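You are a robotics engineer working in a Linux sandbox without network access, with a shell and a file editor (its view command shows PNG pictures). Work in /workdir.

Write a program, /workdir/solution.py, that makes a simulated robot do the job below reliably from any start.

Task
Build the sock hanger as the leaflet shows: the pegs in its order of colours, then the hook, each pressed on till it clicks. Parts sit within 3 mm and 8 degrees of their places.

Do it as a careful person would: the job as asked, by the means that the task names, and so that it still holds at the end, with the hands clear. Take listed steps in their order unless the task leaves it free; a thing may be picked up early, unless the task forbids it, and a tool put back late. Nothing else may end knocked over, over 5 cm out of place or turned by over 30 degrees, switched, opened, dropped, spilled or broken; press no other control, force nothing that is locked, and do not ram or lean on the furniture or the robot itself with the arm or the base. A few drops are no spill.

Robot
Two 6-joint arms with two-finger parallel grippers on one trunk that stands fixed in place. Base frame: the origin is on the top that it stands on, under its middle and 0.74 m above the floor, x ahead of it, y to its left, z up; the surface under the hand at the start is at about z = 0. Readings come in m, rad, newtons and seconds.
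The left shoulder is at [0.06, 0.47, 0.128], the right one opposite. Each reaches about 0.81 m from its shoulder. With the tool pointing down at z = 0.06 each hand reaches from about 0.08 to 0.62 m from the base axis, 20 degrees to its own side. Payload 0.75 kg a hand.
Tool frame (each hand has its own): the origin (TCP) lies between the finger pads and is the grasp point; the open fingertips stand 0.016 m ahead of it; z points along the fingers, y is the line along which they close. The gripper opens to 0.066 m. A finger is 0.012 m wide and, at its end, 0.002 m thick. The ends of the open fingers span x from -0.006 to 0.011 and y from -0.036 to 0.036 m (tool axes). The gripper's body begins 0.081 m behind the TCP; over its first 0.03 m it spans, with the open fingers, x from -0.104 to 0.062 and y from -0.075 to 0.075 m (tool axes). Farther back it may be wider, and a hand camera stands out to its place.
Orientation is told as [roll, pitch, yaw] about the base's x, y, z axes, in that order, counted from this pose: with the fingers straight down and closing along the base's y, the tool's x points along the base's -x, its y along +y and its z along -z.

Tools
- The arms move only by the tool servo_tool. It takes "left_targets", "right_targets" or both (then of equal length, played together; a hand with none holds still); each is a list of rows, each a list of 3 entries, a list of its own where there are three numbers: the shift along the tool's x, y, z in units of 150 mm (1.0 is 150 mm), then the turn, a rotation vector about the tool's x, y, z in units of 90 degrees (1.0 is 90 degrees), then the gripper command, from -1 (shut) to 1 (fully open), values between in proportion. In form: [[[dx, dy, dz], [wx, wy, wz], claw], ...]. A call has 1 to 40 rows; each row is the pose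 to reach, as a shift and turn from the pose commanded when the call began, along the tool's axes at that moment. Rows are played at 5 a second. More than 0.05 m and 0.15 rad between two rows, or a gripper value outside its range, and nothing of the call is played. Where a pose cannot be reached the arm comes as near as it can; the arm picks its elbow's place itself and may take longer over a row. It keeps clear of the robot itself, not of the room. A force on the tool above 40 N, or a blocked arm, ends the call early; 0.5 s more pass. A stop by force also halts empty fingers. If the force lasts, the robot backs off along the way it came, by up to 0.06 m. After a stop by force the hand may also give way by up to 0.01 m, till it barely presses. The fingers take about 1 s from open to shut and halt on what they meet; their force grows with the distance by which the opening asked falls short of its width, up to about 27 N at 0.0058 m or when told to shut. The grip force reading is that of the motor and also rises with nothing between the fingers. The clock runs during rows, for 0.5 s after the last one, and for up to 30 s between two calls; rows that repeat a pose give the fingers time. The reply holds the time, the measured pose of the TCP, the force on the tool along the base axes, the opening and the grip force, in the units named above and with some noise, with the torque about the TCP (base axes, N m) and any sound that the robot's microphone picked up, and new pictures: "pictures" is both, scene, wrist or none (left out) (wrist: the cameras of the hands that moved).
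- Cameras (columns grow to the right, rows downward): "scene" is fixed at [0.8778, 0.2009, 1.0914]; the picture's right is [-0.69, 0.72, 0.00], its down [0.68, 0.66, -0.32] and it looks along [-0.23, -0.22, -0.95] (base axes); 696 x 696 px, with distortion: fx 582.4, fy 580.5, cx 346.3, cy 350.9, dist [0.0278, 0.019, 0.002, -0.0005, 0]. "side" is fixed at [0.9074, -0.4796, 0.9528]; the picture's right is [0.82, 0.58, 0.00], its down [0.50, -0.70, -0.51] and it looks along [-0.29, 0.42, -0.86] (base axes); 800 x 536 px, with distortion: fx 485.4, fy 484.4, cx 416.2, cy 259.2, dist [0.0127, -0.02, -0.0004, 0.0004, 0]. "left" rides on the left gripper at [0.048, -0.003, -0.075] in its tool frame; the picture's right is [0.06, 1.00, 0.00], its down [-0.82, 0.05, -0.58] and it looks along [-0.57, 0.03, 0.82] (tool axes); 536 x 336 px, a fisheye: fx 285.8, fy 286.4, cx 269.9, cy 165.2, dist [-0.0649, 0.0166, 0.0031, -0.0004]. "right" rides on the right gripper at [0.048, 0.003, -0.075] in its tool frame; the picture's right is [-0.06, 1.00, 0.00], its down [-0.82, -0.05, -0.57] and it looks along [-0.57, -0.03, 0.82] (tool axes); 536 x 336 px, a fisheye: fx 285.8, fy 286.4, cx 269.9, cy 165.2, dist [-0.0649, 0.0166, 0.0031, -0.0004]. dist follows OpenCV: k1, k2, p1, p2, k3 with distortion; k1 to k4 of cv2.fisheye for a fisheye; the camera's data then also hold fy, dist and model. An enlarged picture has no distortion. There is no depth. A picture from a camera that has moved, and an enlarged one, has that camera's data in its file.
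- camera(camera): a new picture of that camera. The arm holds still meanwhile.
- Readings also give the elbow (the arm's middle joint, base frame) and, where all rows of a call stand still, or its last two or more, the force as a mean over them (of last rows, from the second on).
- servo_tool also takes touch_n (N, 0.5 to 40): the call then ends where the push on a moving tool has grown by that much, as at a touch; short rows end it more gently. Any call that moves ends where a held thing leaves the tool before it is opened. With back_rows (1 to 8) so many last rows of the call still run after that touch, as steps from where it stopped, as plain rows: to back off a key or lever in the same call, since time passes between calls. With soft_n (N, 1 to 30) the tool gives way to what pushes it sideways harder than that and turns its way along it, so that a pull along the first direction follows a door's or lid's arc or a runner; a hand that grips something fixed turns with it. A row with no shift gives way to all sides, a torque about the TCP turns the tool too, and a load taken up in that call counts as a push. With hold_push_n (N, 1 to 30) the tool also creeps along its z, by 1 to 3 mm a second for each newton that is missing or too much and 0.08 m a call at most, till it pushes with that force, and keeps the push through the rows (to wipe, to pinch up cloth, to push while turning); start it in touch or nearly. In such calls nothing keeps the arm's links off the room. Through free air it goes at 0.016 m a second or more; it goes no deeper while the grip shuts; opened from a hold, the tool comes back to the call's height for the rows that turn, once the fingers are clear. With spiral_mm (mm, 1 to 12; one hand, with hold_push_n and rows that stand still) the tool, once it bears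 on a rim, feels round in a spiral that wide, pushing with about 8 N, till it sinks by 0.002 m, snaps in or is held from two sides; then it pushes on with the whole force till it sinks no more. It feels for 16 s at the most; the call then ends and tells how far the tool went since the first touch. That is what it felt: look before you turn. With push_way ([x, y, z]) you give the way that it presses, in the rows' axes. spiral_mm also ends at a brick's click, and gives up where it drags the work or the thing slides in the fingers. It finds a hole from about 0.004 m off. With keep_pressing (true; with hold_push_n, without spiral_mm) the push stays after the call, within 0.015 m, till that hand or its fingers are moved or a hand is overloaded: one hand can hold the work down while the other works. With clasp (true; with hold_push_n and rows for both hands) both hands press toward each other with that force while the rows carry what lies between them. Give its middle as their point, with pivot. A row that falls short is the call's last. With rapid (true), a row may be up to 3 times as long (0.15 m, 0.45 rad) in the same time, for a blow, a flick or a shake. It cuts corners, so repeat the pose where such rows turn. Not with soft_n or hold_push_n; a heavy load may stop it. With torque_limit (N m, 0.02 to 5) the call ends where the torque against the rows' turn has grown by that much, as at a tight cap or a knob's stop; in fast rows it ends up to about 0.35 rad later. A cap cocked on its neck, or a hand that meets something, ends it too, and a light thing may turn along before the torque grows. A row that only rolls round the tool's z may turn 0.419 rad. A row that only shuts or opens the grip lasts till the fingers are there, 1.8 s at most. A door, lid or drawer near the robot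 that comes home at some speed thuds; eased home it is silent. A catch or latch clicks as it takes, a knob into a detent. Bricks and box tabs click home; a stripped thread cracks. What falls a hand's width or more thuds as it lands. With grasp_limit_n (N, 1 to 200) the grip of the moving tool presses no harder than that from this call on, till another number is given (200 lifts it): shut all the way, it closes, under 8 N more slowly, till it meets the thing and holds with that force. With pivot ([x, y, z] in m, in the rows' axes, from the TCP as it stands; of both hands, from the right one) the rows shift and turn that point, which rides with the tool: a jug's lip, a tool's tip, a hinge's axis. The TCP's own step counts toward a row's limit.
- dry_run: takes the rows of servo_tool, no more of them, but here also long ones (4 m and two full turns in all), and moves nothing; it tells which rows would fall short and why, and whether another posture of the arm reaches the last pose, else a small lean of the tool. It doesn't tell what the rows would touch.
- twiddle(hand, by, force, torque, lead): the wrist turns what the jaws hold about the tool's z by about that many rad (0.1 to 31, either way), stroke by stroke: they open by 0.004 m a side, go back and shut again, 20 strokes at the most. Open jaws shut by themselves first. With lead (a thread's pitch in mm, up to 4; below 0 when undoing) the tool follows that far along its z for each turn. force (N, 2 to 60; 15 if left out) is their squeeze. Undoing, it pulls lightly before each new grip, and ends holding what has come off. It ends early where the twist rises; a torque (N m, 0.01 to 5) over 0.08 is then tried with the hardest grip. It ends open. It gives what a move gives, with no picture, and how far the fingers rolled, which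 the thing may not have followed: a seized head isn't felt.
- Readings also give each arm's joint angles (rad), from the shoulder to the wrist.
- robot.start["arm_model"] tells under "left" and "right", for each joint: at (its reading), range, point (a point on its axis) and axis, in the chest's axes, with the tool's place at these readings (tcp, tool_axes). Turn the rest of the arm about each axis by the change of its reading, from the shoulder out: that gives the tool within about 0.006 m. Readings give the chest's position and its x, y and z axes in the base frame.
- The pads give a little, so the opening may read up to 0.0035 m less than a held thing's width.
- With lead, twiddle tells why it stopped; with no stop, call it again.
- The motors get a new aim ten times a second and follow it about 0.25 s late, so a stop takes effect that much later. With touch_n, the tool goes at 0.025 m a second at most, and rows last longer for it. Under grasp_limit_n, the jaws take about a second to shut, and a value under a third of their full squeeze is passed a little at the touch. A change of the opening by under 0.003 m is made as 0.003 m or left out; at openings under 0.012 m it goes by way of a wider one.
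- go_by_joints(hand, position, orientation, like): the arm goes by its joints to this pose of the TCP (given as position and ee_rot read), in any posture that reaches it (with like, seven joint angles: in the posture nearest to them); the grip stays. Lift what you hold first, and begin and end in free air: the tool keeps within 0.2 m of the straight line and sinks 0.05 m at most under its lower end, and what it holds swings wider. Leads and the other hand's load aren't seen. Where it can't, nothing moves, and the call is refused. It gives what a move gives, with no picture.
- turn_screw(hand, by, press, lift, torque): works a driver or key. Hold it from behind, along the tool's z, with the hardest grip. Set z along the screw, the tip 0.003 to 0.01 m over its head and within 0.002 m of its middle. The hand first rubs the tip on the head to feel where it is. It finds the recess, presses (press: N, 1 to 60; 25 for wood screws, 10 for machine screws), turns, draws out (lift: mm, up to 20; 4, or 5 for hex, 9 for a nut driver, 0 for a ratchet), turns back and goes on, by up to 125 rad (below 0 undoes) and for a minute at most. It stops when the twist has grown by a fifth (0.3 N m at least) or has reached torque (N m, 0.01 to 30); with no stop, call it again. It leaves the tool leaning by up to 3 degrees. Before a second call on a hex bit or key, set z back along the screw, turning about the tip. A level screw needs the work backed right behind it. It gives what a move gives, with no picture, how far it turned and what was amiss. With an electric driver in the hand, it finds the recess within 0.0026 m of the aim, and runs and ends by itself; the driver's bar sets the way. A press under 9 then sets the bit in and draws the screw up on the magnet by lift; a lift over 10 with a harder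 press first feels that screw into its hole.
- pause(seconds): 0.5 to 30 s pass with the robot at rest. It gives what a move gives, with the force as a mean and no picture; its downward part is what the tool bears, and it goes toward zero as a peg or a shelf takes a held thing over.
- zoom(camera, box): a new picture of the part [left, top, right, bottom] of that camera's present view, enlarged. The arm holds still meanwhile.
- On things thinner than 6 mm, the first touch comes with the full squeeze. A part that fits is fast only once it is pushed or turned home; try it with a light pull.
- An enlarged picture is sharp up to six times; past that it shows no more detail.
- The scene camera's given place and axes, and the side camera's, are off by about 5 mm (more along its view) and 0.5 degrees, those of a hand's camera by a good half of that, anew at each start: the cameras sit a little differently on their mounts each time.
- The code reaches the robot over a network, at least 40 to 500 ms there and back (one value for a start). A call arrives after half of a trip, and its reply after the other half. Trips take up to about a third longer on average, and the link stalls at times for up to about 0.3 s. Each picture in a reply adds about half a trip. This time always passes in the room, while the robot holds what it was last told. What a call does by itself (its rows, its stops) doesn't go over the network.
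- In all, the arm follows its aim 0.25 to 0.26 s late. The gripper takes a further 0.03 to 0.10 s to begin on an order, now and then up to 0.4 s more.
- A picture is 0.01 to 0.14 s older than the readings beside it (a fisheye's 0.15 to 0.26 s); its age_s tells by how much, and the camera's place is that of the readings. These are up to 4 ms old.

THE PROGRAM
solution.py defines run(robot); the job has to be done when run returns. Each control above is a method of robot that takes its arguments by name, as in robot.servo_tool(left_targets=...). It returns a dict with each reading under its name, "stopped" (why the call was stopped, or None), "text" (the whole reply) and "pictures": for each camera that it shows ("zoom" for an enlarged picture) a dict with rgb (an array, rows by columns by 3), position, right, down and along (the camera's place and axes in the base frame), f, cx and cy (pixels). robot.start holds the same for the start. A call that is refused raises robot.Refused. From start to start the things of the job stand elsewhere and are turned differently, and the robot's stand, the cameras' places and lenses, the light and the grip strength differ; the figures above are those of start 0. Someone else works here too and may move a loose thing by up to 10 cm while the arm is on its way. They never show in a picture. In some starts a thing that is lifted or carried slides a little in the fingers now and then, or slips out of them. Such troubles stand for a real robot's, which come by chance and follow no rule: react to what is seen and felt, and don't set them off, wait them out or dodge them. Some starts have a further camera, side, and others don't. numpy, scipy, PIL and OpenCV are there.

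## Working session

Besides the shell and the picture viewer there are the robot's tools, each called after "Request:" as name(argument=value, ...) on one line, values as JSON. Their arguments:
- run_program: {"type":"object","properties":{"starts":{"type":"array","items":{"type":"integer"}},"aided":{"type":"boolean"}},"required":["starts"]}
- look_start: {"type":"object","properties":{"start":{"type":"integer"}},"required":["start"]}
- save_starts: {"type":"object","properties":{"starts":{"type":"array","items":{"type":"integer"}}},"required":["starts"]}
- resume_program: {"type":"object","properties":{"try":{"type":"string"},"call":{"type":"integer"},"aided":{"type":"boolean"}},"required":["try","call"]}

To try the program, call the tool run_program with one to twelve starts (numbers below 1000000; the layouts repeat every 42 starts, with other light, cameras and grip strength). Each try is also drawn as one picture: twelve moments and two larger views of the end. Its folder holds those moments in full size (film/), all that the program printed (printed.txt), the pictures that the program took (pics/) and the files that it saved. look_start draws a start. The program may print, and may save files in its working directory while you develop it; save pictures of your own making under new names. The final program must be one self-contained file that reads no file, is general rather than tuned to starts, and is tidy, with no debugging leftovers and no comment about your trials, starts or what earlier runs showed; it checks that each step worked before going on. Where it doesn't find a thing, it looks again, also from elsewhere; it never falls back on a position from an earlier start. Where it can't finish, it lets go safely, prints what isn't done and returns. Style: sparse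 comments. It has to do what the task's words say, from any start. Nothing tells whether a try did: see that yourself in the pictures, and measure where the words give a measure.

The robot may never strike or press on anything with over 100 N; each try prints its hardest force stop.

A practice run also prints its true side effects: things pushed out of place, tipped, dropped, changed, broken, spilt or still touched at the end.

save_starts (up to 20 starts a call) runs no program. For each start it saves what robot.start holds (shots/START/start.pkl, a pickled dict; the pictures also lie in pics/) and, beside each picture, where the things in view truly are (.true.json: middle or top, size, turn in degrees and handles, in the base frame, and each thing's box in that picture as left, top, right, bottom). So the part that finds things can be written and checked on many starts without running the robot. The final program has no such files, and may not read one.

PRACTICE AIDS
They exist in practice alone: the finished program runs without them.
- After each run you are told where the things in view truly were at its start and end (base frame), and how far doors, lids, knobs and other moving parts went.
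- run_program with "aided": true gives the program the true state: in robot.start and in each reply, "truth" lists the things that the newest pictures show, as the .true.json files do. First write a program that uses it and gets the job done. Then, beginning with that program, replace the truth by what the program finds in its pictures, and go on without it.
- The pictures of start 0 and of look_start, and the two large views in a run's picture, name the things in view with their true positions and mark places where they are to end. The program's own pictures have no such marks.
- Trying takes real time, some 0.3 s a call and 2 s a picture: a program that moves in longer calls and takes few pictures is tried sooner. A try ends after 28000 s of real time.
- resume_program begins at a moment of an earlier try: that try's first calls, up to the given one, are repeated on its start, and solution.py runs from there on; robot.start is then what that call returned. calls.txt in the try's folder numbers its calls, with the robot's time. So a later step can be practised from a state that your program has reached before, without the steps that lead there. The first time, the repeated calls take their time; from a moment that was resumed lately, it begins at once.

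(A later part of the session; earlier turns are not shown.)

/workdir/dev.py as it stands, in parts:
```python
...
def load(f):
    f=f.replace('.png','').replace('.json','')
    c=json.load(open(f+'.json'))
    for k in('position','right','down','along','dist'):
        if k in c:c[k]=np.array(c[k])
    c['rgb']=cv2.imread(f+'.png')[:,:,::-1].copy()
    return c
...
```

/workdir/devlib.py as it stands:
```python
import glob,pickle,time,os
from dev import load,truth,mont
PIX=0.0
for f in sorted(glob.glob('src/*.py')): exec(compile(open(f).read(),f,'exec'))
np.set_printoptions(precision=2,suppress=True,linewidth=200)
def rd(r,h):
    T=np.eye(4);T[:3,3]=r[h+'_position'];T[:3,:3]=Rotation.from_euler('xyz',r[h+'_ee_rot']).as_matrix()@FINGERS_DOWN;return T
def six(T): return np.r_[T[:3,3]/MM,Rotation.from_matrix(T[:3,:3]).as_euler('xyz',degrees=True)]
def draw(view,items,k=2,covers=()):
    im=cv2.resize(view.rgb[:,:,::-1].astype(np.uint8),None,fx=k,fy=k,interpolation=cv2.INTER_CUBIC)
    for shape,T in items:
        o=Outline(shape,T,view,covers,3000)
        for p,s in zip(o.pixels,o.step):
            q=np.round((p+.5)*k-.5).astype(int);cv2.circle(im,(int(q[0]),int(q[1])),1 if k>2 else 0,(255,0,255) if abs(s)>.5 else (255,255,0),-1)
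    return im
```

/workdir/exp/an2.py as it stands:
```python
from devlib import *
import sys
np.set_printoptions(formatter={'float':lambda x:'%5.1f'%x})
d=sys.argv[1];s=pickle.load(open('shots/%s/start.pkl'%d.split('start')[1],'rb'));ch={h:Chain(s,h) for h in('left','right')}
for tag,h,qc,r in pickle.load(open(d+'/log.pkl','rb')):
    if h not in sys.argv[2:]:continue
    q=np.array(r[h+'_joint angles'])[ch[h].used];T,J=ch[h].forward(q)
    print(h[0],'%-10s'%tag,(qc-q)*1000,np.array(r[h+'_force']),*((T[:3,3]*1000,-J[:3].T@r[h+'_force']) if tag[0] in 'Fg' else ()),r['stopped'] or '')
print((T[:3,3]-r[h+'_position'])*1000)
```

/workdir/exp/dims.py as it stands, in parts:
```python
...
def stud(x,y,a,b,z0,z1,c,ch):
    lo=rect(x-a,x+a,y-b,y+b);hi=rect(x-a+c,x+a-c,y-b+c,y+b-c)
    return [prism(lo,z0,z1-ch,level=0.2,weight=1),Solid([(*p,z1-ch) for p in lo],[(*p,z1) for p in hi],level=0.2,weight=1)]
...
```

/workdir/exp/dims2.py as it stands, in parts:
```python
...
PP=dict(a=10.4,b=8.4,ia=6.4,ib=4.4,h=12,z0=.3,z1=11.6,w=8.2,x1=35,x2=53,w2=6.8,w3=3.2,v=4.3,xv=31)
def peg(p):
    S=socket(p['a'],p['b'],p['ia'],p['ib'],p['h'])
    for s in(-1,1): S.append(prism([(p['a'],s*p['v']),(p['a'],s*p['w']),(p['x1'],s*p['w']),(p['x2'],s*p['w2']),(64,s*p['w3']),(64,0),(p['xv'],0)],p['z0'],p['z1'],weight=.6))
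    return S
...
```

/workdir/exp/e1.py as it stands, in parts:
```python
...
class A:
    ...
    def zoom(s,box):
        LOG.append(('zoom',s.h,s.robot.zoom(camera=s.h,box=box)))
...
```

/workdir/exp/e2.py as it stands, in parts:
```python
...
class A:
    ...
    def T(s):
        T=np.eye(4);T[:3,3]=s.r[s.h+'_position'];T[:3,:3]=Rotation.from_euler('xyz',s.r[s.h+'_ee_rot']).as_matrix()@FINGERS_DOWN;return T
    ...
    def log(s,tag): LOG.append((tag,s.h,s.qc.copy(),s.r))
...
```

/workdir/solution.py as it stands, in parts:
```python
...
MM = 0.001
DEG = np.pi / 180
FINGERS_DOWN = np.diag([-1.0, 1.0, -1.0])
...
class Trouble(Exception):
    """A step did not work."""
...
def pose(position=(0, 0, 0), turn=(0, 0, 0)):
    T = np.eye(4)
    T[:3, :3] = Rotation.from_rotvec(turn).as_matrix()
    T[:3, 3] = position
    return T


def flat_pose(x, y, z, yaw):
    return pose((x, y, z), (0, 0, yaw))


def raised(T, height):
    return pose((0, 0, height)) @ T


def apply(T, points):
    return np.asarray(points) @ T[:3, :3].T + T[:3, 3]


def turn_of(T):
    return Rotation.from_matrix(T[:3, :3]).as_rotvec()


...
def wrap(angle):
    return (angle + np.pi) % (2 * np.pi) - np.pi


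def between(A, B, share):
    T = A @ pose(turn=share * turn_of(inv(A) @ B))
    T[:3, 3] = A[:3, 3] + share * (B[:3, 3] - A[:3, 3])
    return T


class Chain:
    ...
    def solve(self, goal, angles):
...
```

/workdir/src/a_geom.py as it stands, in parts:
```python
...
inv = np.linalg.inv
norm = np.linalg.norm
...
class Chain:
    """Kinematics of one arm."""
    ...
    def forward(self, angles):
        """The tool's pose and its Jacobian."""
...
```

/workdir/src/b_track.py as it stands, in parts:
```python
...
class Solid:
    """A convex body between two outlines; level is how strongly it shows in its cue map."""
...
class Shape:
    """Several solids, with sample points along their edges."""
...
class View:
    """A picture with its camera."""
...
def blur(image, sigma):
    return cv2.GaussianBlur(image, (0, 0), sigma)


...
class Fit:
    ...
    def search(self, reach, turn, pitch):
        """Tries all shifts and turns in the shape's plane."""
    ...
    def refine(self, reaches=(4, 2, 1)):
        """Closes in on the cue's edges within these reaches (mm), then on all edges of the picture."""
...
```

Request:
run_program(starts=[10,39])

```text
start 10: the program ran to its end; ended at 134 s after 74 calls; force stops 0; side effects: none; picture: runs/007_start10/film.png
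truly, at the start (base frame, m): sock hanger frame middle [0.463, -0.013, 0.009], turned 89.0 degrees; red sock peg middle [0.461, -0.265, 0.011], turned 83.0 degrees; orange sock peg middle [0.56, 0.333, 0.011], turned 79.0 degrees; yellow sock peg middle [0.571, -0.278, 0.011], turned 83.0 degrees; green sock peg middle [0.558, -0.387, 0.011], turned 83.0 degrees; teal sock peg middle [0.572, 0.397, 0.011], turned 79.0 degrees; blue sock peg middle [0.449, -0.374, 0.011], turned 83.0 degrees; purple sock peg middle [0.548, 0.269, 0.011], turned 79.0 degrees; hanger hook middle [0.447, 0.354, 0.01], turned 79.0 degrees; hanger leaflet middle [0.209, 0.021, 0.133], turned 78.0 degrees; hanger peg tray middle [0.513, -0.326, 0.007], turned 83.0 degrees; hanger hook tray middle [0.504, 0.343, 0.007], turned 79.0 degrees
truly, at the end (base frame, m): sock hanger frame middle [0.463, -0.013, 0.009], turned 89.0 degrees; red sock peg middle [0.461, -0.265, 0.011], turned 83.0 degrees; orange sock peg middle [0.56, 0.333, 0.011], turned 79.0 degrees; yellow sock peg middle [0.571, -0.278, 0.011], turned 83.0 degrees; green sock peg middle [0.558, -0.387, 0.011], turned 83.0 degrees; teal sock peg middle [0.572, 0.397, 0.011], turned 79.0 degrees; blue sock peg middle [0.449, -0.374, 0.011], turned 83.0 degrees; purple sock peg middle [0.548, 0.269, 0.011], turned 79.0 degrees; hanger hook middle [0.447, 0.354, 0.01], turned 79.0 degrees; hanger hook tray middle [0.504, 0.343, 0.007], turned 79.0 degrees; hanger peg tray middle [0.513, -0.326, 0.007], turned 83.0 degrees
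time_s: 1.7
left_position: [0.4029, 0.4996, 0.2417]
left_ee_rot: [-0.002, 0.019, 0.002]
left_force: [3.7, 0.3, 1.9]
left_wrist_torque: [-0.02, -0.02, 0.04]
left_gripper_width: 0.0659
left_gripper_forc
time_s: 3.1
left_position: [0.4026, 0.4995, 0.2414]
left_ee_rot: [-0.002, 0.021, 0.0]
left_force: [3.8, 0.6, 1.1]
left_wrist_torque: [-0.01, -0.04, 0.03]
left_gripper_width: 0.0659
left_gripper_force:
time_s: 68.3
left_position: [0.4002, 0.4999, 0.243]
left_ee_rot: [-0.003, 0.018, 0.0]
left_force: [0.7, 0.0, 0.6]
left_wrist_torque: [-0.01, -0.02, 0.01]
left_gripper_width: 0.0659
left_gripper_force:
time_s: 133.7
left_position: [0.4507, 0.4982, 0.1393]
left_ee_rot: [0.001, 0.028, -0.002]
left_force: [3.7, -0.6, 0.0]
left_wrist_torque: [0.06, -0.03, 0.0]
left_gripper_width: 0.0
left_gripper_force:

start 39: the program ran to its end; ended at 142 s after 73 calls; force stops 0; side effects: none; picture: runs/007_start39/film.png
truly, at the start (base frame, m): sock hanger frame middle [0.436, 0.01, 0.009], turned 90.0 degrees; red sock peg middle [0.421, -0.245, 0.011], turned 91.0 degrees; orange sock peg middle [0.516, 0.314, 0.011], turned 84.0 degrees; yellow sock peg middle [0.531, -0.242, 0.011], turned 91.0 degrees; green sock peg middle [0.534, -0.352, 0.011], turned 91.0 degrees; teal sock peg middle [0.523, 0.379, 0.011], turned 84.0 degrees; blue sock peg middle [0.424, -0.355, 0.011], turned 91.0 degrees; purple sock peg middle [0.509, 0.25, 0.011], turned 84.0 degrees; hanger hook middle [0.402, 0.327, 0.01], turned 84.0 degrees; hanger leaflet middle [0.188, 0.035, 0.133], turned 85.0 degrees; hanger hook tray middle [0.459, 0.321, 0.007], turned 84.0 degrees; hanger peg tray middle [0.481, -0.299, 0.007], turned 91.0 degrees
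truly, at the end (base frame, m): sock hanger frame middle [0.436, 0.01, 0.009], turned 90.0 degrees; red sock peg middle [0.421, -0.245, 0.011], turned 91.0 degrees; orange sock peg middle [0.516, 0.314, 0.011], turned 84.0 degrees; yellow sock peg middle [0.531, -0.242, 0.011], turned 91.0 degrees; green sock peg middle [0.534, -0.352, 0.011], turned 91.0 degrees; teal sock peg middle [0.523, 0.379, 0.011], turned 84.0 degrees; blue sock peg middle [0.424, -0.355, 0.011], turned 91.0 degrees; purple sock peg middle [0.509, 0.25, 0.011], turned 84.0 degrees; hanger hook middle [0.402, 0.327, 0.01], turned 84.0 degrees; hanger hook tray middle [0.459, 0.321, 0.007], turned 84.0 degrees; hanger peg tray middle [0.481, -0.299, 0.007], turned 91.0 degrees
time_s: 2.0
left_position: [0.4031, 0.4995, 0.2421]
left_ee_rot: [0.0, 0.022, 0.0]
left_force: [3.2, -0.2, 1.7]
left_wrist_torque: [0.03, 0.0, 0.06]
left_gripper_width: 0.066
left_gripper_force: 0.1
l
time_s: 3.7
left_position: [0.4029, 0.4993, 0.2419]
left_ee_rot: [-0.002, 0.022, -0.002]
left_force: [4.3, 0.9, 1.4]
left_wrist_torque: [-0.01, -0.05, 0.01]
left_gripper_width: 0.066
left_gripper_forc
time_s: 71.6
left_position: [0.4001, 0.5, 0.2431]
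left_ee_rot: [-0.003, 0.021, -0.002]
left_force: [0.4, -0.6, 0.9]
left_wrist_torque: [0.0, 0.01, 0.03]
left_gripper_width: 0.066
left_gripper_force: 0
time_s: 141.5
left_position: [0.4501, 0.499, 0.139]
left_ee_rot: [0.005, 0.03, -0.004]
left_force: [4.1, -0.7, -0.9]
left_wrist_torque: [0.01, -0.02, 0.01]
left_gripper_width: 0.0
left_gripper_force:
```

```bash
cd /workdir; ./py exp/an2.py runs/*_start10 right; ./py exp/an2.py runs/*_start39 left | tail -28
```

```text
r anchor     [ -0.7 -22.1  -2.5  -2.9   3.1  -1.8] [  4.0   0.8   1.1] 
r go         [ -5.1  -7.1  -0.2   2.1  -3.2  -6.2] [  0.3  -0.1   1.9] [448.7 -398.6  77.1] [  0.1   0.8   0.6   0.0   0.1   0.0] 
r play -2    [ -6.1 -30.1 -15.2  -1.9  -3.2  -7.2] [  1.6   0.9  -1.9] 
r play 0     [  4.9  -5.1   0.8   2.1  -5.2   8.8] [ -1.2   0.3   0.9] 
r play 1     [  7.9  -3.1  -2.2  -0.9  -1.2   5.8] [ -0.6  -0.1   1.3] 
r play 1.25  [  5.9  -2.6  -5.7   1.1   1.6   8.0] [  0.7  -1.7   1.7] 
r play 1.5   [  4.9  -2.1  -6.2   3.1   3.3   7.3] [  0.1  -0.8   1.8] 
r play 0     [ -5.1 -28.1 -14.2  -2.9  -3.2  -6.2] [  0.9   0.1  -2.3] 
r play -1    [ -8.1 -26.1 -14.2   1.1  -5.2 -14.2] [ -0.5   0.6  -2.4] 
r play -1.25 [ -7.1 -25.6  -9.7  -0.9  -8.9  -5.5] [  0.5   0.4  -1.4] 
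r play -1.5  [ -5.1 -26.1 -11.2  -2.9  -6.7  -5.7] [  2.0   0.2  -2.3] 
r play 1     [  5.9  -1.1  -9.2  -0.9   3.8   5.8] [ -0.4  -0.3   0.5] 
r play 1.5   [  4.9  -2.1  -6.2   0.1   5.3   8.3] [  0.1  -0.4   1.1] 
r wait       [  4.9  -4.1  -7.2   0.1   5.3   7.3] [ -0.5  -0.9   0.9] 
r go         [  4.3  10.2 -58.4  -5.9  19.7   6.2] [ -4.7  -4.4   0.2] [567.4 -104.0  57.4] [  0.5  -0.3  -1.0   0.1  -1.3  -0.0] 
r play -2    [ -4.7 -89.8  98.6  -2.9 -49.3   3.2] [  0.8   0.5  -1.9] 
r play 0     [  4.3 -14.8 -69.4   1.1  32.7   2.2] [  6.5   5.9  -0.2] 
r play 1     [  5.3  -6.8 -29.4   2.1  10.7   3.2] [ -4.4  -3.3  -0.3] 
r play 1.25  [  3.3 -22.3 -21.9  -0.9   8.4   1.4] [  5.2   3.1  -0.5] 
r play 1.5   [  5.3 -23.8   4.6  -0.9  -4.8   1.7] [  1.0   1.2   0.5] 
r play 0     [ -4.7 -38.8  -4.4  -3.9  -0.3  -0.8] [  4.6   2.7  -0.2] 
r play -1    [ -5.7 -13.8 -63.4   2.1  24.7  -4.8] [ -0.3  -0.3  -0.7] 
r play -1.25 [ -4.7 -16.3  -9.9  -1.9  -3.1  -0.1] [ -4.7  -2.7  -0.5] 
r play -1.5  [ -4.7 -33.8 -18.4  -3.9  -1.8  -0.3] [  0.4   0.9  -1.5] 
r play 1     [  3.3 -48.8  58.6   2.1 -38.3   8.2] [ -3.5  -2.6   1.3] 
r play 1.5   [  5.3 -38.8  16.6  -0.9 -13.8   7.7] [  3.5   2.5  -0.2] 
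r wait       [  5.3 -37.8  16.6  -0.9 -13.8   7.7] [  2.6   2.1  -0.5] 
r go         [  3.8 -22.3 -21.7  -6.6  -0.8  -1.7] [  0.2   0.2  -0.3] [585.5 -124.7  18.4] [ -0.0  -0.2  -0.0  -0.0   0.0   0.0] 
r go         [  1.8  -0.2   9.1  -2.2 -31.6   9.9] [ -3.9  -1.4  14.2] [586.9 -123.4  17.6] [ -0.6   8.5   4.0   0.2  -0.3  -0.0] 
r F 4        [  1.8  21.3 -11.0   3.8  -8.7   6.9] [ -5.9  -4.3  17.0] [587.0 -123.7  17.2] [  0.2   9.9   4.3   0.5  -0.8  -0.0] 
r F 8        [  1.8  36.8 -14.1   7.9   0.3   6.9] [ -2.8  -1.9  19.9] [586.8 -123.8  18.1] [  0.0  12.2   6.0   0.6   0.1  -0.0] 
r F 12       [  1.8  33.3  16.9   9.9 -10.8   4.9] [ -8.9  -7.1  21.8] [587.2 -123.2  17.7] [  0.7  12.5   5.1   0.7  -1.4  -0.0] 
r F 16       [  1.8  39.8  30.8  12.9 -13.8   4.9] [ -9.2  -7.3  24.2] [587.0 -123.1  18.3] [  0.7  14.0   5.8   0.8  -1.4  -0.0] 
r F 20       [  3.8  58.3  15.8  17.0   5.1   4.9] [ -3.1  -2.7  30.8] [587.4 -124.2  17.4] [  0.4  19.0   9.6   1.0   0.4  -0.0] 
r go         [  4.3 -40.8   0.6   1.1  -3.4   6.2] [  2.4   1.7  -1.7] [569.0 -104.5  44.5] [  0.0  -0.8  -0.1  -0.0   0.5   0.0] 
r go         [  0.7 -20.8 -11.9   2.9   4.2  -0.3] [  3.9  -0.8   1.1] [447.9 -500.7 138.4] [  0.2   0.4   1.4   0.1   0.8   0.0] 
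r anchor     [  0.7 -20.8 -11.9   2.9   4.2  -0.3] [  2.5   0.9   0.7] 
[ -2.8 -998.9  -0.9]
l play -1.5  [ -4.2 -29.4 -14.0  -2.9  -2.8  -5.3] [  0.6  -0.1  -2.3] 
l play 1     [  4.8  -5.4  -2.0  -1.9   0.7   7.2] [ -0.1  -0.2   0.7] 
l play 1.5   [  1.8  -7.4  -2.0   2.1   1.2   6.7] [  0.6   0.4   0.4] 
l wait       [  1.8  -7.4  -4.0   2.1   1.2   6.7] [  0.4   0.2   0.5] 
l go         [  3.8 -50.5  61.1  -4.1 -42.2  10.4] [ -4.0   3.0   0.2] [569.0 102.9  57.0] [  0.1  -0.2  -0.7  -0.0  -1.0  -0.0] 
l play -2    [ -2.2 -46.5   7.1  -3.1  -9.2  -0.6] [  5.1  -3.8  -0.3] 
l play 0     [ -0.2  -8.5  -8.9   2.9   0.8   6.4] [  0.5  -0.7   2.0] 
l play 1     [  4.8 -10.5 -20.9  -3.1   2.8   3.4] [ -5.5   4.4   0.4] 
l play 1.25  [  2.8 -17.0 -13.4  -1.1   4.6   1.6] [  3.0  -1.5   0.2] 
l play 1.5   [  2.8 -13.5 -22.9   0.9  10.3   2.9] [  3.2  -2.3   0.5] 
l play 0     [ -5.2 -39.5 -13.9  -2.1   6.8  -2.6] [  5.9  -4.3  -0.9] 
l play -1    [ -6.2 -47.5  28.1  -0.1 -23.2  -5.6] [ -0.2  -0.3  -1.0] 
l play -1.25 [ -5.2 -53.0  27.6  -0.1 -21.9   4.1] [  4.1  -2.9   0.6] 
l play -1.5  [ -5.2 -53.5  16.1  -0.1 -12.7   4.9] [  4.8  -5.2  -0.6] 
l play 1     [  2.8 -14.5 -13.9  -1.1  -2.2   8.4] [ -5.7   3.6   0.1] 
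l play 1.5   [  2.8 -18.5  -2.9   0.9  -0.7   9.9] [  2.5  -1.9   0.5] 
l wait       [  2.8 -18.5  -2.9   0.9  -3.7   9.9] [ -2.6   3.2  -0.2] 
l go         [ -3.7 -19.4 -28.4  -4.9   9.8  -5.3] [  5.3  -4.9   2.6] [583.9 120.3  18.4] [ -0.7   2.4   2.3  -0.1   1.5   0.0] 
l go         [ -3.7  12.0 -16.2  -2.5  -4.7   3.9] [ -1.8   0.1  14.0] [586.1 119.4  17.8] [ -0.6   8.7   4.5   0.2   0.3  -0.0] 
l F 4        [ -3.7  19.5  -4.2   3.5  -3.4   2.9] [ -2.9   2.1  16.5] [586.7 119.5  18.5] [  0.1  10.0   4.9   0.5  -0.0  -0.0] 
l F 8        [ -3.7  25.0   6.8   5.5  -5.2   0.9] [ -0.4  -0.3  17.6] [586.0 119.6  17.4] [ -0.3  11.1   5.9   0.4   0.7  -0.0] 
l F 12       [ -2.7  36.6   8.8   6.5   3.1   0.9] [ -2.6   0.5  21.5] [586.2 119.5  17.4] [ -0.6  13.3   6.8   0.4   0.4  -0.0] 
l F 16       [ -2.7  44.1  18.7   6.5   3.3   0.9] [ -5.7   3.6  22.4] [585.6 119.0  17.2] [ -0.1  13.4   6.2   0.5  -0.4  -0.0] 
l F 20       [ -0.7  52.6  29.7   7.5   4.6   2.9] [  1.8  -1.8  32.8] [586.2 119.4  18.0] [ -0.3  21.0  11.6   0.9   1.8  -0.0] 
l go         [  1.8 -30.5 -32.9  -4.1   7.8   1.4] [  0.0   1.6  -1.3] [565.5 104.0  40.1] [  0.8  -0.9  -0.6   0.2  -0.2  -0.0] 
l go         [ -7.7 -31.0   1.0   8.9  -0.6  -6.2] [  5.2   0.2  -0.6] [450.7 498.8 138.2] [ -0.1  -0.3   1.3  -0.0   1.0  -0.0] 
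l anchor     [ -7.7 -29.0   1.0   8.9  -2.6  -6.2] [  4.1  -0.7  -0.9] 
[  0.2  -0.3  -0.0]
```

```bash
cd /workdir; cat > exp/an2b.py <<'E'
from devlib import *
import sys
np.set_printoptions(formatter={'float':lambda x:'%7.2f'%x})
for d in sys.argv[1:]:
  s=pickle.load(open('shots/%s/start.pkl'%d.split('start')[1],'rb'));ch={h:Chain(s,h) for h in('left','right')};prev=None
  for tag,h,qc,r in pickle.load(open(d+'/log.pkl','rb')):
    q=np.array(r[h+'_joint angles'])[ch[h].used];T,J=ch[h].forward(q);C=ch[h].forward(qc)[0]
    w=lambda T:norm(T[:3,3]-T[:3,2]*ch[h].hand-ch[h].shoulder)*1000
    if abs(qc[0])>.5 and tag[0]!='F' and (h=='right' or '39' in d):print(h[0],'%-10s'%tag,r['time_s'],C[:3,3]*1000,'%.2f %.2f'%(w(C),w(T)-w(C)),(inv(prev)@C)[:3,3]/.0015,(np.array(r[h+'_position'])-C[:3,3])*1000)
    prev=C
E
./py exp/an2b.py runs/*_start10 runs/*_start39
```

```text
r go         29.0 [ 570.00 -100.00   70.00] 604.43 -1.45 [ -86.15  197.42  -11.56] [  -2.80   -3.60  -13.00]
r play -2    30.2 [ 584.11 -105.72  108.69] 604.94 0.86 [ -15.76   -3.81  -22.48] [  -2.61    3.22  -25.49]
r play 0     31.4 [ 570.00 -100.00   70.00] 604.43 -1.78 [  17.49    2.92   21.31] [  -2.50   -5.40  -30.80]
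r play 1     32.6 [ 562.20  -97.86   51.04] 604.13 -0.73 [   8.30    1.42   10.86] [  -0.80   -4.34  -13.14]
r play 1.25  33.9 [ 560.17  -97.41   46.34] 604.05 -0.54 [   2.01    0.36    2.75] [  -1.77   -3.99  -21.04]
r play 1.5   35.1 [ 558.12  -96.98   41.66] 603.97 0.11 [   2.00    0.36    2.75] [  -0.42   -3.62  -13.76]
r play 0     36.5 [ 570.00 -100.00   70.00] 604.43 -0.09 [ -11.58   -2.54  -16.83] [  -4.70    0.70  -26.10]
r play -1    38.0 [ 577.31 -102.62   89.22] 604.70 -1.46 [  -8.03   -1.75  -11.12] [  -5.91   -0.38  -29.22]
r play -1.25 39.2 [ 579.06 -103.35   94.07] 604.77 -0.18 [  -2.07   -0.43   -2.75] [  -3.76    0.85  -13.47]
r play -1.5  40.4 [ 580.78 -104.11   98.93] 604.83 -0.34 [  -2.08   -0.44   -2.75] [  -5.78    0.91  -28.23]
r play 1     41.6 [ 562.20  -97.86   51.04] 604.13 1.06 [  21.82    3.32   26.51] [  -0.70   -2.94  -12.34]
r play 1.5   42.8 [ 558.12  -96.98   41.66] 603.97 0.37 [   4.03    0.71    5.48] [  -0.92   -4.72  -18.96]
r wait       45.6 [ 558.12  -96.98   41.66] 603.97 0.37 [  -0.00    0.00   -0.00] [  -1.12   -4.62  -18.96]
r go         47.0 [ 590.00 -120.00   40.00] 602.06 -0.77 [ -20.50  -15.30    5.83] [  -4.40   -4.50  -21.50]
r go         49.1 [ 590.00 -120.00   16.00] 598.35 0.42 [   4.14   -0.00   15.45] [  -2.90   -3.40    1.80]
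r go         61.3 [ 570.00 -100.00   70.00] 604.43 0.01 [  -8.00   15.21  -63.48] [  -1.20   -3.90  -25.50]
r go         31.8 [ 570.00 -100.00   70.00] 604.46 -0.11 [ -86.15  197.42  -11.57] [  -0.20   -2.50  -14.80]
r play -2    33.1 [ 584.11 -105.71  108.70] 604.96 0.48 [ -15.77   -3.81  -22.48] [  -3.01    1.41  -27.90]
r play 0     34.4 [ 570.00 -100.00   70.00] 604.46 -0.42 [  17.49    2.91   21.31] [  -0.10   -5.00  -10.70]
r play 1     35.8 [ 562.20  -97.87   51.04] 604.16 1.08 [   8.30    1.42   10.86] [   1.20   -3.93   -9.94]
r play 1.25  37.1 [ 560.17  -97.41   46.34] 604.08 -1.21 [   2.01    0.36    2.75] [  -2.37   -7.79  -23.74]
r play 1.5   38.5 [ 558.12  -96.98   41.66] 604.00 -1.21 [   2.00    0.36    2.75] [  -1.12   -4.62  -16.46]
r play 0     39.8 [ 570.00 -100.00   70.00] 604.46 -0.07 [ -11.58   -2.54  -16.83] [  -6.00    1.40  -27.20]
r play -1    41.1 [ 577.31 -102.62   89.23] 604.73 0.30 [  -8.03   -1.74  -11.12] [  -6.51    1.52  -29.23]
r play -1.25 42.5 [ 579.06 -103.35   94.07] 604.79 -1.14 [  -2.07   -0.43   -2.75] [  -6.66    0.45  -30.47]
r play -1.5  43.8 [ 580.78 -104.11   98.93] 604.85 0.53 [  -2.08   -0.43   -2.75] [  -4.48    1.91  -13.03]
r play 1     45.2 [ 562.20  -97.87   51.04] 604.16 -0.75 [  21.83    3.32   26.51] [  -2.50   -3.73  -13.54]
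r play 1.5   46.5 [ 558.12  -96.98   41.66] 604.00 -0.72 [   4.03    0.71    5.48] [  -0.42   -4.32  -10.36]
r wait       49.4 [ 558.12  -96.98   41.66] 604.00 -0.40 [   0.00    0.00    0.00] [  -1.22   -4.32  -11.96]
r go         51.0 [ 590.00 -120.00   40.00] 602.08 0.85 [ -20.51  -15.30    5.83] [  -3.20   -0.20  -14.70]
r go         53.2 [ 590.00 -120.00   16.00] 598.37 0.82 [   4.14   -0.00   15.45] [  -2.90   -0.20    0.80]
r go         64.3 [ 570.00 -100.00   70.00] 604.46 -1.58 [  -5.99   14.95  -58.39] [  -3.70   -3.70  -29.80]
l go         99.4 [ 570.00  100.00   70.00] 603.90 1.20 [ -86.15 -197.42  -11.55] [  -1.70    2.70  -12.40]
l play -2    100.7 [ 584.19  105.63  108.69] 604.52 0.14 [ -15.82    3.75  -22.47] [  -3.29    0.37  -28.39]
l play 0     102.1 [ 570.00  100.00   70.00] 603.90 -0.22 [  17.54   -2.86   21.29] [  -0.90    2.30   -8.30]
l play 1     103.4 [ 562.16   97.91   51.04] 603.54 -0.58 [   8.32   -1.39   10.85] [  -1.96    4.49  -13.54]
l play 1.25  104.7 [ 560.12   97.46   46.35] 603.45 -0.37 [   2.02   -0.36    2.75] [  -1.62    3.74  -15.65]
l play 1.5   106.1 [ 558.06   97.05   41.67] 603.36 -0.67 [   2.01   -0.35    2.75] [  -0.96    4.45  -15.07]
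l play 0     107.5 [ 570.00  100.00   70.00] 603.90 -0.35 [ -11.62    2.50  -16.81] [  -5.50   -0.30  -29.50]
l play -1    108.8 [ 577.35  102.58   89.22] 604.22 0.56 [  -8.05    1.72  -11.11] [  -4.95   -0.68  -22.32]
l play -1.25 110.2 [ 579.11  103.29   94.07] 604.30 0.54 [  -2.08    0.42   -2.75] [  -3.81   -0.29  -24.87]
l play -1.5  111.5 [ 580.84  104.04   98.93] 604.37 0.32 [  -2.09    0.43   -2.74] [  -3.94   -0.44  -28.73]
l play 1     112.8 [ 562.16   97.91   51.04] 603.54 -0.38 [  21.89   -3.25   26.48] [  -2.16    3.99  -12.84]
l play 1.5   114.2 [ 558.06   97.05   41.67] 603.36 -0.08 [   4.05   -0.69    5.47] [  -0.66    3.85  -13.07]
l wait       117.1 [ 558.06   97.05   41.67] 603.36 -0.08 [  -0.00    0.00    0.00] [  -1.36    3.95  -13.47]
l go         118.7 [ 590.00  120.00   40.00] 601.52 -1.08 [ -20.55   15.25    5.84] [  -6.40    0.80  -22.00]
l go         120.9 [ 590.00  120.00   16.00] 597.81 -0.82 [   4.14    0.00   15.45] [  -4.20   -0.50    2.00]
l go         134.2 [ 570.00  100.00   70.00] 603.90 -0.88 [  -8.13  -15.32  -63.56] [  -4.90    4.40  -30.00]
```

```bash
cd /workdir
cat > exp/col.py <<'E'
from dims2 import *
PP.update(h=13,a=10.45,b=8.45,w=8.35,w2=7.15,w3=3.5,xv=34)
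sh=Shape(peg(PP),1);H=dict(red=0,orange=28,yellow=52,green=130,teal=175,blue=220,purple=268)
out={}
for n in range(46):
    s=pickle.load(open(f'shots/{n}/start.pkl','rb'))
    for cam in('scene','side','left','right'):
        rgb=s['pictures'][cam]['rgb'].astype(np.float32);hsv=cv2.cvtColor(rgb+10,cv2.COLOR_RGB2HSV)
        for t in __import__('json').load(open(f'shots/{n}/pics/000_{cam}.true.json'))['things']:
            c=t['name'].split()[0];x0,y0,x1,y1=np.clip(t['box'],0,999);p=hsv[y0:y1,x0:x1].reshape(-1,3)
            if c in H:
                p[:,0]=(p[:,0]-H[c]+180)%360-180+H[c];p=p[(abs(p[:,0]-H[c])<(30 if c!='red' else 20))&(p[:,2]>60)]
                if len(p)<40:continue
                p=p[np.argsort(-p[:,1]*p[:,2])[:40]]
            elif t['name'].endswith('tray'): c=t['name'];p=p[p[:,2]>np.percentile(p[:,2],60)]
            elif 'frame' in t['name'] and cam in('scene','side'):
                out.setdefault(('white',0),[]).append(np.median(p[p[:,2]>=np.percentile(p[:,2],90)],0));c='table'
            else: continue
            if len(p):out.setdefault((c,cam in('left','right')),[]).append(np.median(p,0))
for k in sorted(out):
    a=np.array(out[k]);print(k,len(a),*[np.percentile(a[:,i],[0,5,50,95,100]).round(2 if i==1 else 0) for i in range(3)])
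E
./py exp/col.py
```

```text
Traceback (most recent call last):
  File "/workdir/exp/col.py", line 10, in <module>
    c=t['name'].split()[0];x0,y0,x1,y1=np.clip(t['box'],0,999);p=hsv[y0:y1,x0:x1].reshape(-1,3)
                                               ~^^^^^^^
KeyError: 'box'
```

```bash
cd /workdir; sed -i "s/^            c=t\['name'\].split()\[0\];/            if 'box' not in t:continue\n&/" exp/col.py; ./py exp/col.py 2>&1 | tr -s ' '
```

```text
Traceback (most recent call last):
 File "/workdir/exp/col.py", line 16, in <module>
 elif t['name'].endswith('tray'): c=t['name'];p=p[p[:,2]>np.percentile(p[:,2],60)]
 ~~~~~~~~~~~~~^^^^^^^^^^^
IndexError: index -1 is out of bounds for axis 0 with size 0
```

```bash
cd /workdir; sed -i "s/^            if c in H:/            if len(p)<100:continue\n&/" exp/col.py; ./py exp/col.py 2>&1 | tr -s ' ' | tail -22
```

```text
('blue', False) 92 [217. 219. 221. 223. 225.] [0.5 0.54 0.65 0.71 0.74] [164. 193. 225. 256. 264.]
('blue', True) 42 [217. 220. 222. 224. 224.] [0.5 0.59 0.64 0.7 0.71] [110. 159. 203. 241. 259.]
('green', False) 92 [119. 126. 133. 138. 140.] [0.31 0.42 0.54 0.59 0.62] [144. 161. 195. 228. 247.]
('green', True) 23 [126. 126. 131. 137. 139.] [0.37 0.42 0.5 0.56 0.57] [124. 127. 174. 207. 233.]
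('hanger hook tray', False) 92 [ 11. 26. 207. 227. 240.] [0.01 0.02 0.07 0.14 0.23] [151. 163. 205. 236. 248.]
('hanger hook tray', True) 87 [ 80. 98. 189. 218. 240.] [0.01 0.04 0.09 0.14 0.17] [125. 145. 172. 215. 248.]
('hanger peg tray', False) 84 [35. 39. 44. 55. 64.] [0.11 0.15 0.22 0.29 0.34] [168. 201. 235. 264. 265.]
('hanger peg tray', True) 84 [ 35. 37. 47. 161. 180.] [0.11 0.12 0.2 0.3 0.33] [118. 125. 194. 259. 265.]
('orange', False) 92 [15. 20. 31. 35. 37.] [0.38 0.47 0.61 0.8 0.82] [ 84. 145. 252. 264. 265.]
('orange', True) 25 [24. 24. 31. 38. 40.] [0.6 0.61 0.7 0.77 0.78] [188. 198. 244. 265. 265.]
('purple', False) 92 [257. 260. 267. 278. 286.] [0.18 0.28 0.41 0.56 0.58] [ 87. 190. 233. 258. 262.]
('purple', True) 47 [260. 263. 266. 271. 282.] [0.41 0.48 0.55 0.57 0.58] [170. 174. 216. 254. 264.]
('red', False) 92 [-2. -1. 0. 3. 4.] [0.45 0.53 0.65 0.71 0.72] [179. 200. 237. 260. 263.]
('red', True) 73 [-3. -2. 1. 3. 7.] [0.48 0.54 0.64 0.71 0.74] [135. 174. 227. 262. 265.]
('table', False) 92 [ 78. 98. 154. 177. 195.] [0.04 0.07 0.12 0.17 0.22] [109. 121. 146. 172. 186.]
('teal', False) 92 [171. 176. 180. 184. 186.] [0.2 0.33 0.49 0.71 0.76] [ 70. 192. 236. 261. 265.]
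('teal', True) 21 [164. 172. 181. 184. 185.] [0.48 0.52 0.6 0.68 0.69] [120. 148. 195. 234. 239.]
('white', 0) 92 [ 0. 0. 120. 206. 262.] [0. 0. 0.02 0.06 0.11] [187. 225. 255. 265. 265.]
('yellow', False) 92 [41. 45. 54. 60. 61.] [0.48 0.61 0.72 0.86 0.88] [165. 196. 254. 265. 265.]
('yellow', True) 48 [41. 43. 50. 58. 59.] [0.54 0.62 0.74 0.84 0.85] [184. 190. 238. 263. 265.]
```

```bash
cd /workdir; cat > src/c_shapes.py <<'E'


# ---------------------------------------------------------------- the things (mm)
# A part's origin is under the middle of its socket, the frame's under its middle stud.
# Their x points the way that the mounted pegs hang.

HUES = {"red": 0, "orange": 30, "yellow": 53, "green": 132, "teal": 180, "blue": 221, "purple": 267}
PLATE, STUD_TOP = 4.1, 16.5
STUD_HEIGHT = (STUD_TOP - PLATE) * MM
TRAY_FLOOR = 4 * MM
STUDS = [(0, 50 * k) for k in range(-3, 4)] + [(-62, 0)]
SEATS = [pose(np.array([x, y, PLATE]) * MM) for x, y in STUDS]
PAD = np.array([3.3, 0, 12]) * MM


def rectangle(x0, x1, y0, y1):
    return np.array([(x0, y0), (x1, y0), (x1, y1), (x0, y1)])


def layer(outline, z):
    return [(x, y, z) for x, y in outline]


def prism(outline, low, high, **kind):
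    return Solid(layer(outline, low), layer(outline, high), **kind)


def socket_walls(length, width, hole_length, hole_width):
    a, b, c, d = length / 2, width / 2, hole_length / 2, hole_width / 2
    return [rectangle(-a, -c, -b, b), rectangle(c, a, -b, b), rectangle(-c, c, -b, -d), rectangle(-c, c, d, b)]


def peg_solids(x=0, y=0, z=0, level=1.0, weight=1.0):
    jaw = np.array([(10.4, 4.6), (10.4, 8.35), (34, 8.35), (52, 7.15), (64, 3.5), (64, 0), (34, 0)])
    head = [prism(wall + (x, y), z, z + 13, level=level, weight=weight)
            for wall in socket_walls(20.9, 16.9, 12.7, 8.7)]
    return head + [prism(jaw * (1, side) + (x, y), z + 0.2, z + 11.7, level=level, weight=0.6 * weight)
                   for side in (-1, 1)]


def hook_solids():
    solids = [prism(wall, 0, 13) for wall in socket_walls(22.9, 22.9, 12.7, 12.7)]
    bend = [(-47 + 23.8 * np.cos(a), 23.8 * np.sin(a)) for a in np.linspace(48, 290, 11) * DEG]
    spine = np.array([(-11.4, 0), (-19, 0), *bend])
    ways = np.diff(spine, axis=0)
    ways /= norm(ways, axis=1, keepdims=True)
    mitres = np.vstack([ways[:1], ways]) + np.vstack([ways, ways[-1:]])
    mitres = 2 * mitres[:, ::-1] * (1, -1) / (mitres ** 2).sum(1, keepdims=True)
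    rings = [[(*(point + 4.6 * np.cos(a) * mitre), 4.5 + 4.6 * np.sin(a)) for a in np.arange(22.5, 360, 45) * DEG]
             for point, mitre in zip(spine, mitres)]
    return solids + [Solid(a, b, weight=0.2) for a, b in zip(rings, rings[1:])]


def frame_solids(pegs=0):
    """The frame with its first so many pegs on."""
    strut = np.array([(-67.5, 17), (-57.7, 17), (-23, 132), (-23, 164)])
    bars = [(rectangle(-17, 12.6, -167.7, 167.7), PLATE), (rectangle(-23.75, -16.15, -167.7, 167.7), 10.5),
            (rectangle(-79.6, -20, -17.7, 17.7), PLATE), (strut, 8.8), (strut * (1, -1), 8.8)]
    solids = [prism(outline, 0.5, top, weight=0.4) for outline, top in bars]
    for k, (x, y) in enumerate(STUDS):
        if k < pegs:
            solids += peg_solids(x, y, PLATE, level=0.2, weight=0.5)
            continue
        half = 3.9 if k < len(HUES) else 5.9
        foot, top = (rectangle(c - 5.9, 5.9 - c, c - half, half - c) + (x, y) for c in (0, 1.15))
        solids += [prism(foot, PLATE, 15, level=0.2), Solid(layer(foot, 15), layer(top, STUD_TOP), level=0.2)]
    return solids


def fingers(opening, length=30):
    tip = np.array(layer(rectangle(-1.9, 8.5, 0.4, 1.4), 16))
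    taper = (np.array(layer(rectangle(-10.4, 14.7, 2.3, 13.8), -14)) - tip) / 30
    solids = [Solid(*[(end + (0, opening / MM / 2, 0)) * (1, side, 1) for end in (tip, tip + length * taper)])
              for side in (-1, 1)]
    for solid in solids:
        del solid.edges[4:8]
    return Shape(solids, 0.5)


def whiteness(view):
    grey = view.rgb.min(2)
    return 1.5 * grey / np.percentile(grey, 98)


def darkness(view):
    return -np.log(view.rgb.max(2) + 15)


def colour_cue(hue):
    def cue(view):
        hues, saturation, _ = cv2.split(cv2.cvtColor(blur(view.rgb, 0.6) + 10, cv2.COLOR_RGB2HSV))
        return np.maximum(saturation - 0.15, 0) / 0.4 * np.exp(-(wrap((hues - hue) * DEG) / (20 * DEG)) ** 2)
    return cue


class Part:
    def __init__(self, name):
        self.is_hook = name == "hook"
        self.name = name if self.is_hook else f"{name} peg"
        self.shape = Shape(hook_solids() if self.is_hook else peg_solids(), 0.5)
        self.cue = darkness if self.is_hook else colour_cue(HUES[name])
        self.width = (22.8 if self.is_hook else 16.8) * MM

    def grip(self, lean):
        """The tool's pose in the part's axes, with the fingers leaning toward its x."""
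        height = (4 if self.is_hook else 2.5) + 4 * np.cos(lean) + 5.5 * abs(np.sin(lean))
        return pose((0, 0, height * MM), (0, np.pi - lean, 0)) @ pose(-PAD)
E
cat > src/d_arm.py <<'E'


# ---------------------------------------------------------------- the arms

class Arm:
    """An arm whose joints sag and stick, steered by its readings and its hand camera."""

    PLAY = np.array([0.004, 0.012, 0.005, 0.0015, 0.003, 0.005])
    STIFFNESS = np.array([100.0, 250.0, 250.0, 80.0, 80.0, 30.0])

    def __init__(self, robot, side):
        self.robot, self.side = robot, side
        self.sign = 1 if side == "left" else -1
        self.chain = Chain(robot.start, side)
        self.reply = robot.start
        self.mount = inv(self.read) @ View(robot.start["pictures"][side]).T
        self.shift, self.twist = np.eye(4), np.eye(4)
        self.aim, self.slack = self.angles, np.zeros(6)
        self.opening = self.reading("gripper_width")

    def reading(self, name):
        return np.array(self.reply[f"{self.side}_{name}"])

    @property
    def angles(self):
        return self.reading("joint angles")[self.chain.used]

    @property
    def read(self):
        T = pose(self.reading("position"))
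        T[:3, :3] = Rotation.from_euler("xyz", self.reading("ee_rot")).as_matrix() @ FINGERS_DOWN
        return T

    @property
    def T(self):
        """Where the tool is, with what the camera has shown of the readings' error."""
        return self.shift @ self.read @ self.twist

    def correct(self, seen, actual):
        T, read = actual @ inv(seen) @ self.T, self.read
        self.shift, self.twist = pose(T[:3, 3] - read[:3, 3]), pose(turn=turn_of(inv(read) @ T))

    def look(self, close=True):
        reply = self.reply if self.side in self.reply.get("pictures", {}) else self.robot.camera(camera=self.side)
        pictures = [reply["pictures"][self.side]]
        if close:
            pictures.append(self.robot.zoom(camera=self.side, box=[150, 10, 390, 240])["pictures"]["zoom"])
        return [View(picture, self.T @ self.mount) for picture in pictures]

    def cover(self):
        return fingers(self.reading("gripper_width"), 60), self.T

    def calibrate(self):
        """Finds how the camera sits on the hand from the open fingers in its picture."""
        shape = fingers(self.reading("gripper_width"))
        fit = Fit(shape, self.T, self.look(), darkness, (3, 3, 3, 0.3, 0.3, 0.3))
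        if fit.search(9 * MM, 0, MM).refine((3, 2, 1)).quality < 0.6:
            return False
        self.mount = inv(fit.T) @ self.T @ self.mount
        return True

    def reset(self, read):
        """Goes to a pose by an absolute order, so that the aim is known."""
        orientation = Rotation.from_matrix(read[:3, :3] @ FINGERS_DOWN).as_euler("xyz")
        self.reply = self.robot.go_by_joints(hand=self.side, position=read[:3, 3].tolist(),
                                             orientation=orientation.tolist(),
                                             like=self.reading("joint angles").tolist())
        self.aim, self.slack = self.chain.solve(read, self.angles), np.zeros(6)

    def play(self, aims, opening=None, rest=2, **options):
        self.opening = self.opening if opening is None else opening
        claw = float(np.clip(self.opening / 0.033 - 1, -1, 1))
        aims = [*aims, *[aims[-1]] * rest]
        while aims:
            origin, rows = inv(self.chain.forward(self.aim)[0]), []
            for aim in aims[:40]:
                step = origin @ self.chain.forward(aim)[0]
                rows.append([(step[:3, 3] / 0.15).tolist(), (turn_of(step) / (90 * DEG)).tolist(), claw])
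                self.slack = np.clip(self.slack + aim - self.aim, -self.PLAY, self.PLAY)
                self.aim = aim
            aims = aims[40:]
            self.reply = self.robot.servo_tool(**{f"{self.side}_targets": rows}, **options)
            if self.reply["stopped"]:
                raise Trouble(f"the {self.side} arm was stopped: {self.reply['stopped']}")

    def set_fingers(self, opening):
        self.play([self.aim], opening)

    def ramp(self, aim, pace=10 * MM, start=None):
        start = self.aim if start is None else start
        move = inv(self.chain.forward(start)[0]) @ self.chain.forward(aim)[0]
        count = int(max(norm(move[:3, 3]) / pace, norm(turn_of(move)) / 0.1)) + 1
        return list(np.linspace(start, aim, count + 1)[1:])

    def aim_for(self, goal, near):
        read = inv(self.shift) @ goal @ inv(self.twist)
        wrist = read[:3, 3] - self.chain.hand * read[:3, 2] - self.chain.shoulder
        read[:3, 3] -= wrist * max(0, 1 - 0.603 / norm(wrist))
        return self.chain.solve(read, near) - [0, 0.04 * norm(wrist[:2]), 0.009, 0, 0, 0]

    def travel(self, *goals, opening=None, pace=30 * MM):
        """Moves along straight lines through the goals."""
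        aims, here = [self.aim], self.T
        for goal in goals:
            count = int(max(norm(goal[:3, 3] - here[:3, 3]) / pace, norm(turn_of(inv(here) @ goal)) / 0.09)) + 1
            for k in range(1, count + 1):
                aims += self.ramp(self.aim_for(between(here, goal, k / count), aims[-1]), 40 * MM, aims[-1])
            here = goal
        self.play(aims[1:], opening)

    def nudge(self, goal):
        """A short, exact move. The sticky big joints stay put where the wrist can make up for them."""
        T = self.T
        pad = apply(T, PAD)
        jacobian = self.chain.forward(self.angles)[1]
        jacobian[:3] += np.cross(jacobian[3:].T, pad - T[:3, 3]).T
        tolerance = np.array([0.2 * MM, 0.2 * MM, 0.4 * MM, 0.8 * DEG, 0.8 * DEG, 0.5 * DEG])
        error = np.r_[apply(goal, PAD) - pad, turn_of(goal @ inv(T))] / tolerance
        jacobian /= tolerance[:, None]
        options = []
        for free in itertools.product((0, 1), (0, 1)):
            active = jacobian * [*free, 1, 1, 1, 1]
            step = np.linalg.solve(active.T @ active + np.eye(6) / 0.06 ** 2, active.T @ error)
            reversals = np.sum(step[:2] * self.slack[:2] < 0)
            options.append((norm(active @ step - error) ** 2 + 0.15 * sum(free) + 0.6 * reversals, step))
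        step = min(options, key=lambda option: option[0])[1]
        take_up = (np.sign(step) * self.PLAY - self.slack) * np.minimum(1, abs(step) / 0.001)
        self.play(self.ramp(self.aim + take_up + step, 6 * MM, self.aim + take_up))

    def bear_down(self, force):
        """Adds a force straight down by aiming each joint as far beyond as it yields."""
        lever = self.chain.forward(self.angles)[1][2]
        self.play(self.ramp(self.aim - force * lever / self.STIFFNESS, 3 * MM))
E
cat > exp/e3.py <<'E'

import pickle
LOG=[]
np.set_printoptions(linewidth=200,formatter={'float':lambda x:'%5.1f'%x})
def six(T): return np.r_[T[:3,3]/MM,turn_of(T)/DEG]
def say(tag,arm,*a): print(tag,arm.reply['time_s'],*a,'F',arm.reading('force'),'w%.1f'%(arm.reading('gripper_width')*1000),{k:v for k,v in arm.reply.items() if 'sound' in k or 'heard' in k} or '')
def run(robot):
    T={t['name'].split()[0] if 'sock peg' in t['name'] else t['name']:t for t in robot.start['truth']}
    tp=lambda t,z,dx:flat_pose(*t['centre'][:2],z,(t['yaw']-90)*DEG)@pose((dx,0,0))
    frame=tp(T['sock hanger frame'],0,.0335)
    arms={s:Arm(robot,s) for s in('left','right')}
    for a in arms.values():
        P=pose([.36,.5*a.sign,.25]);P[:3,:3]=FINGERS_DOWN;a.reset(P);print(a.calibrate())
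    for side,name,k,lean in(('right','red',0,10),('right','yellow',2,25),('left','purple',6,5),('left','teal',4,22)):
        arm=arms[side];part=Part(name);place=tp(T[name],TRAY_FLOOR,-.0268);goal=place@part.grip(lean*DEG)
        arm.travel(goal@pose((0,0,-.07)),opening=.04)
        for i,h in enumerate((.03,.016,.004,0,None)):
            f=Fit(part.shape,place,arm.look(),part.cue,(12,12,6,3,3,4),[arm.cover()])
            if i==0:f.search(.025,7*DEG,.0025)
            f.refine((3,1.5,1));arm.correct(f.T,place)
            say('pick',arm,six(inv(place)@arm.T@inv(part.grip(lean*DEG))),'fit',six(inv(place)@f.T),'%.2f'%f.quality)
            if h is not None:arm.nudge(raised(goal,h))
        held=inv(arm.T)@place
        arm.set_fingers(0);say('shut',arm)
        arm.travel(raised(arm.T,.06),pace=.015)
        def hold(i):
            v=arm.look();f=Fit(part.shape,arm.T@held,v,part.cue,(3,3,3,3,6,3),[arm.cover()]).refine((3,1.5,1) if i else(1.5,1));return v,f
        v,f=hold(1);print('held',six(inv(held)@inv(arm.T)@f.T),f.quality);held=inv(arm.T)@f.T;h0=held
        seat=frame@SEATS[k];sh=Shape(frame_solids())
        arm.travel(raised(seat,.055)@inv(held))
        def see(tag,first=False):
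            nonlocal held
            v,f=hold(0);held=inv(arm.T)@f.T
            g=Fit(sh,frame,v,whiteness,(12,12,6,3,3,4),[arm.cover(),(part.shape,f.T)],SEATS[k][:3,3])
            if first:g.search(.021,5*DEG,.003)
            g.refine();arm.correct(g.T,frame);rel=inv(seat)@arm.T@held
            say(tag,arm,six(rel),'fit',six(inv(seat)@g.T@SEATS[k])[:3],'slip',six(inv(h0)@held)[[0,2,4]],'%.2f %.2f'%(f.quality,g.quality));return rel
        rel=see('first',True)
        for i in range(14):
            e=norm(rel[:2,3]);z=rel[2,3]
            if z<.009:break
            h=.022 if e>.003 or z>.03 else .0155 if e>.0008 or z>.018 else z-.007
            arm.nudge(raised(seat,h)@inv(held));rel=see('to%4.1f'%(h*1000))
        if rel[2,3]<.009:
            for i in range(8):
                arm.bear_down(5);rel=see('press')
                if rel[2,3]<.0007 or arm.reading('force')[2]>30:break
            print(arm.reply['text'][-300:])
            arm.play(arm.ramp(arm.aim_for(arm.T,arm.aim),.005));see('ease')
        arm.set_fingers(.03);see('open')
        arm.travel(raised(arm.T,.06),pace=.015)
        if k in(2,4):P=pose([.36,.5*arm.sign,.25]);P[:3,:3]=FINGERS_DOWN;arm.travel(P)
E
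cat src/*.py exp/e3.py > solution.py
```

```text
(no output)
```

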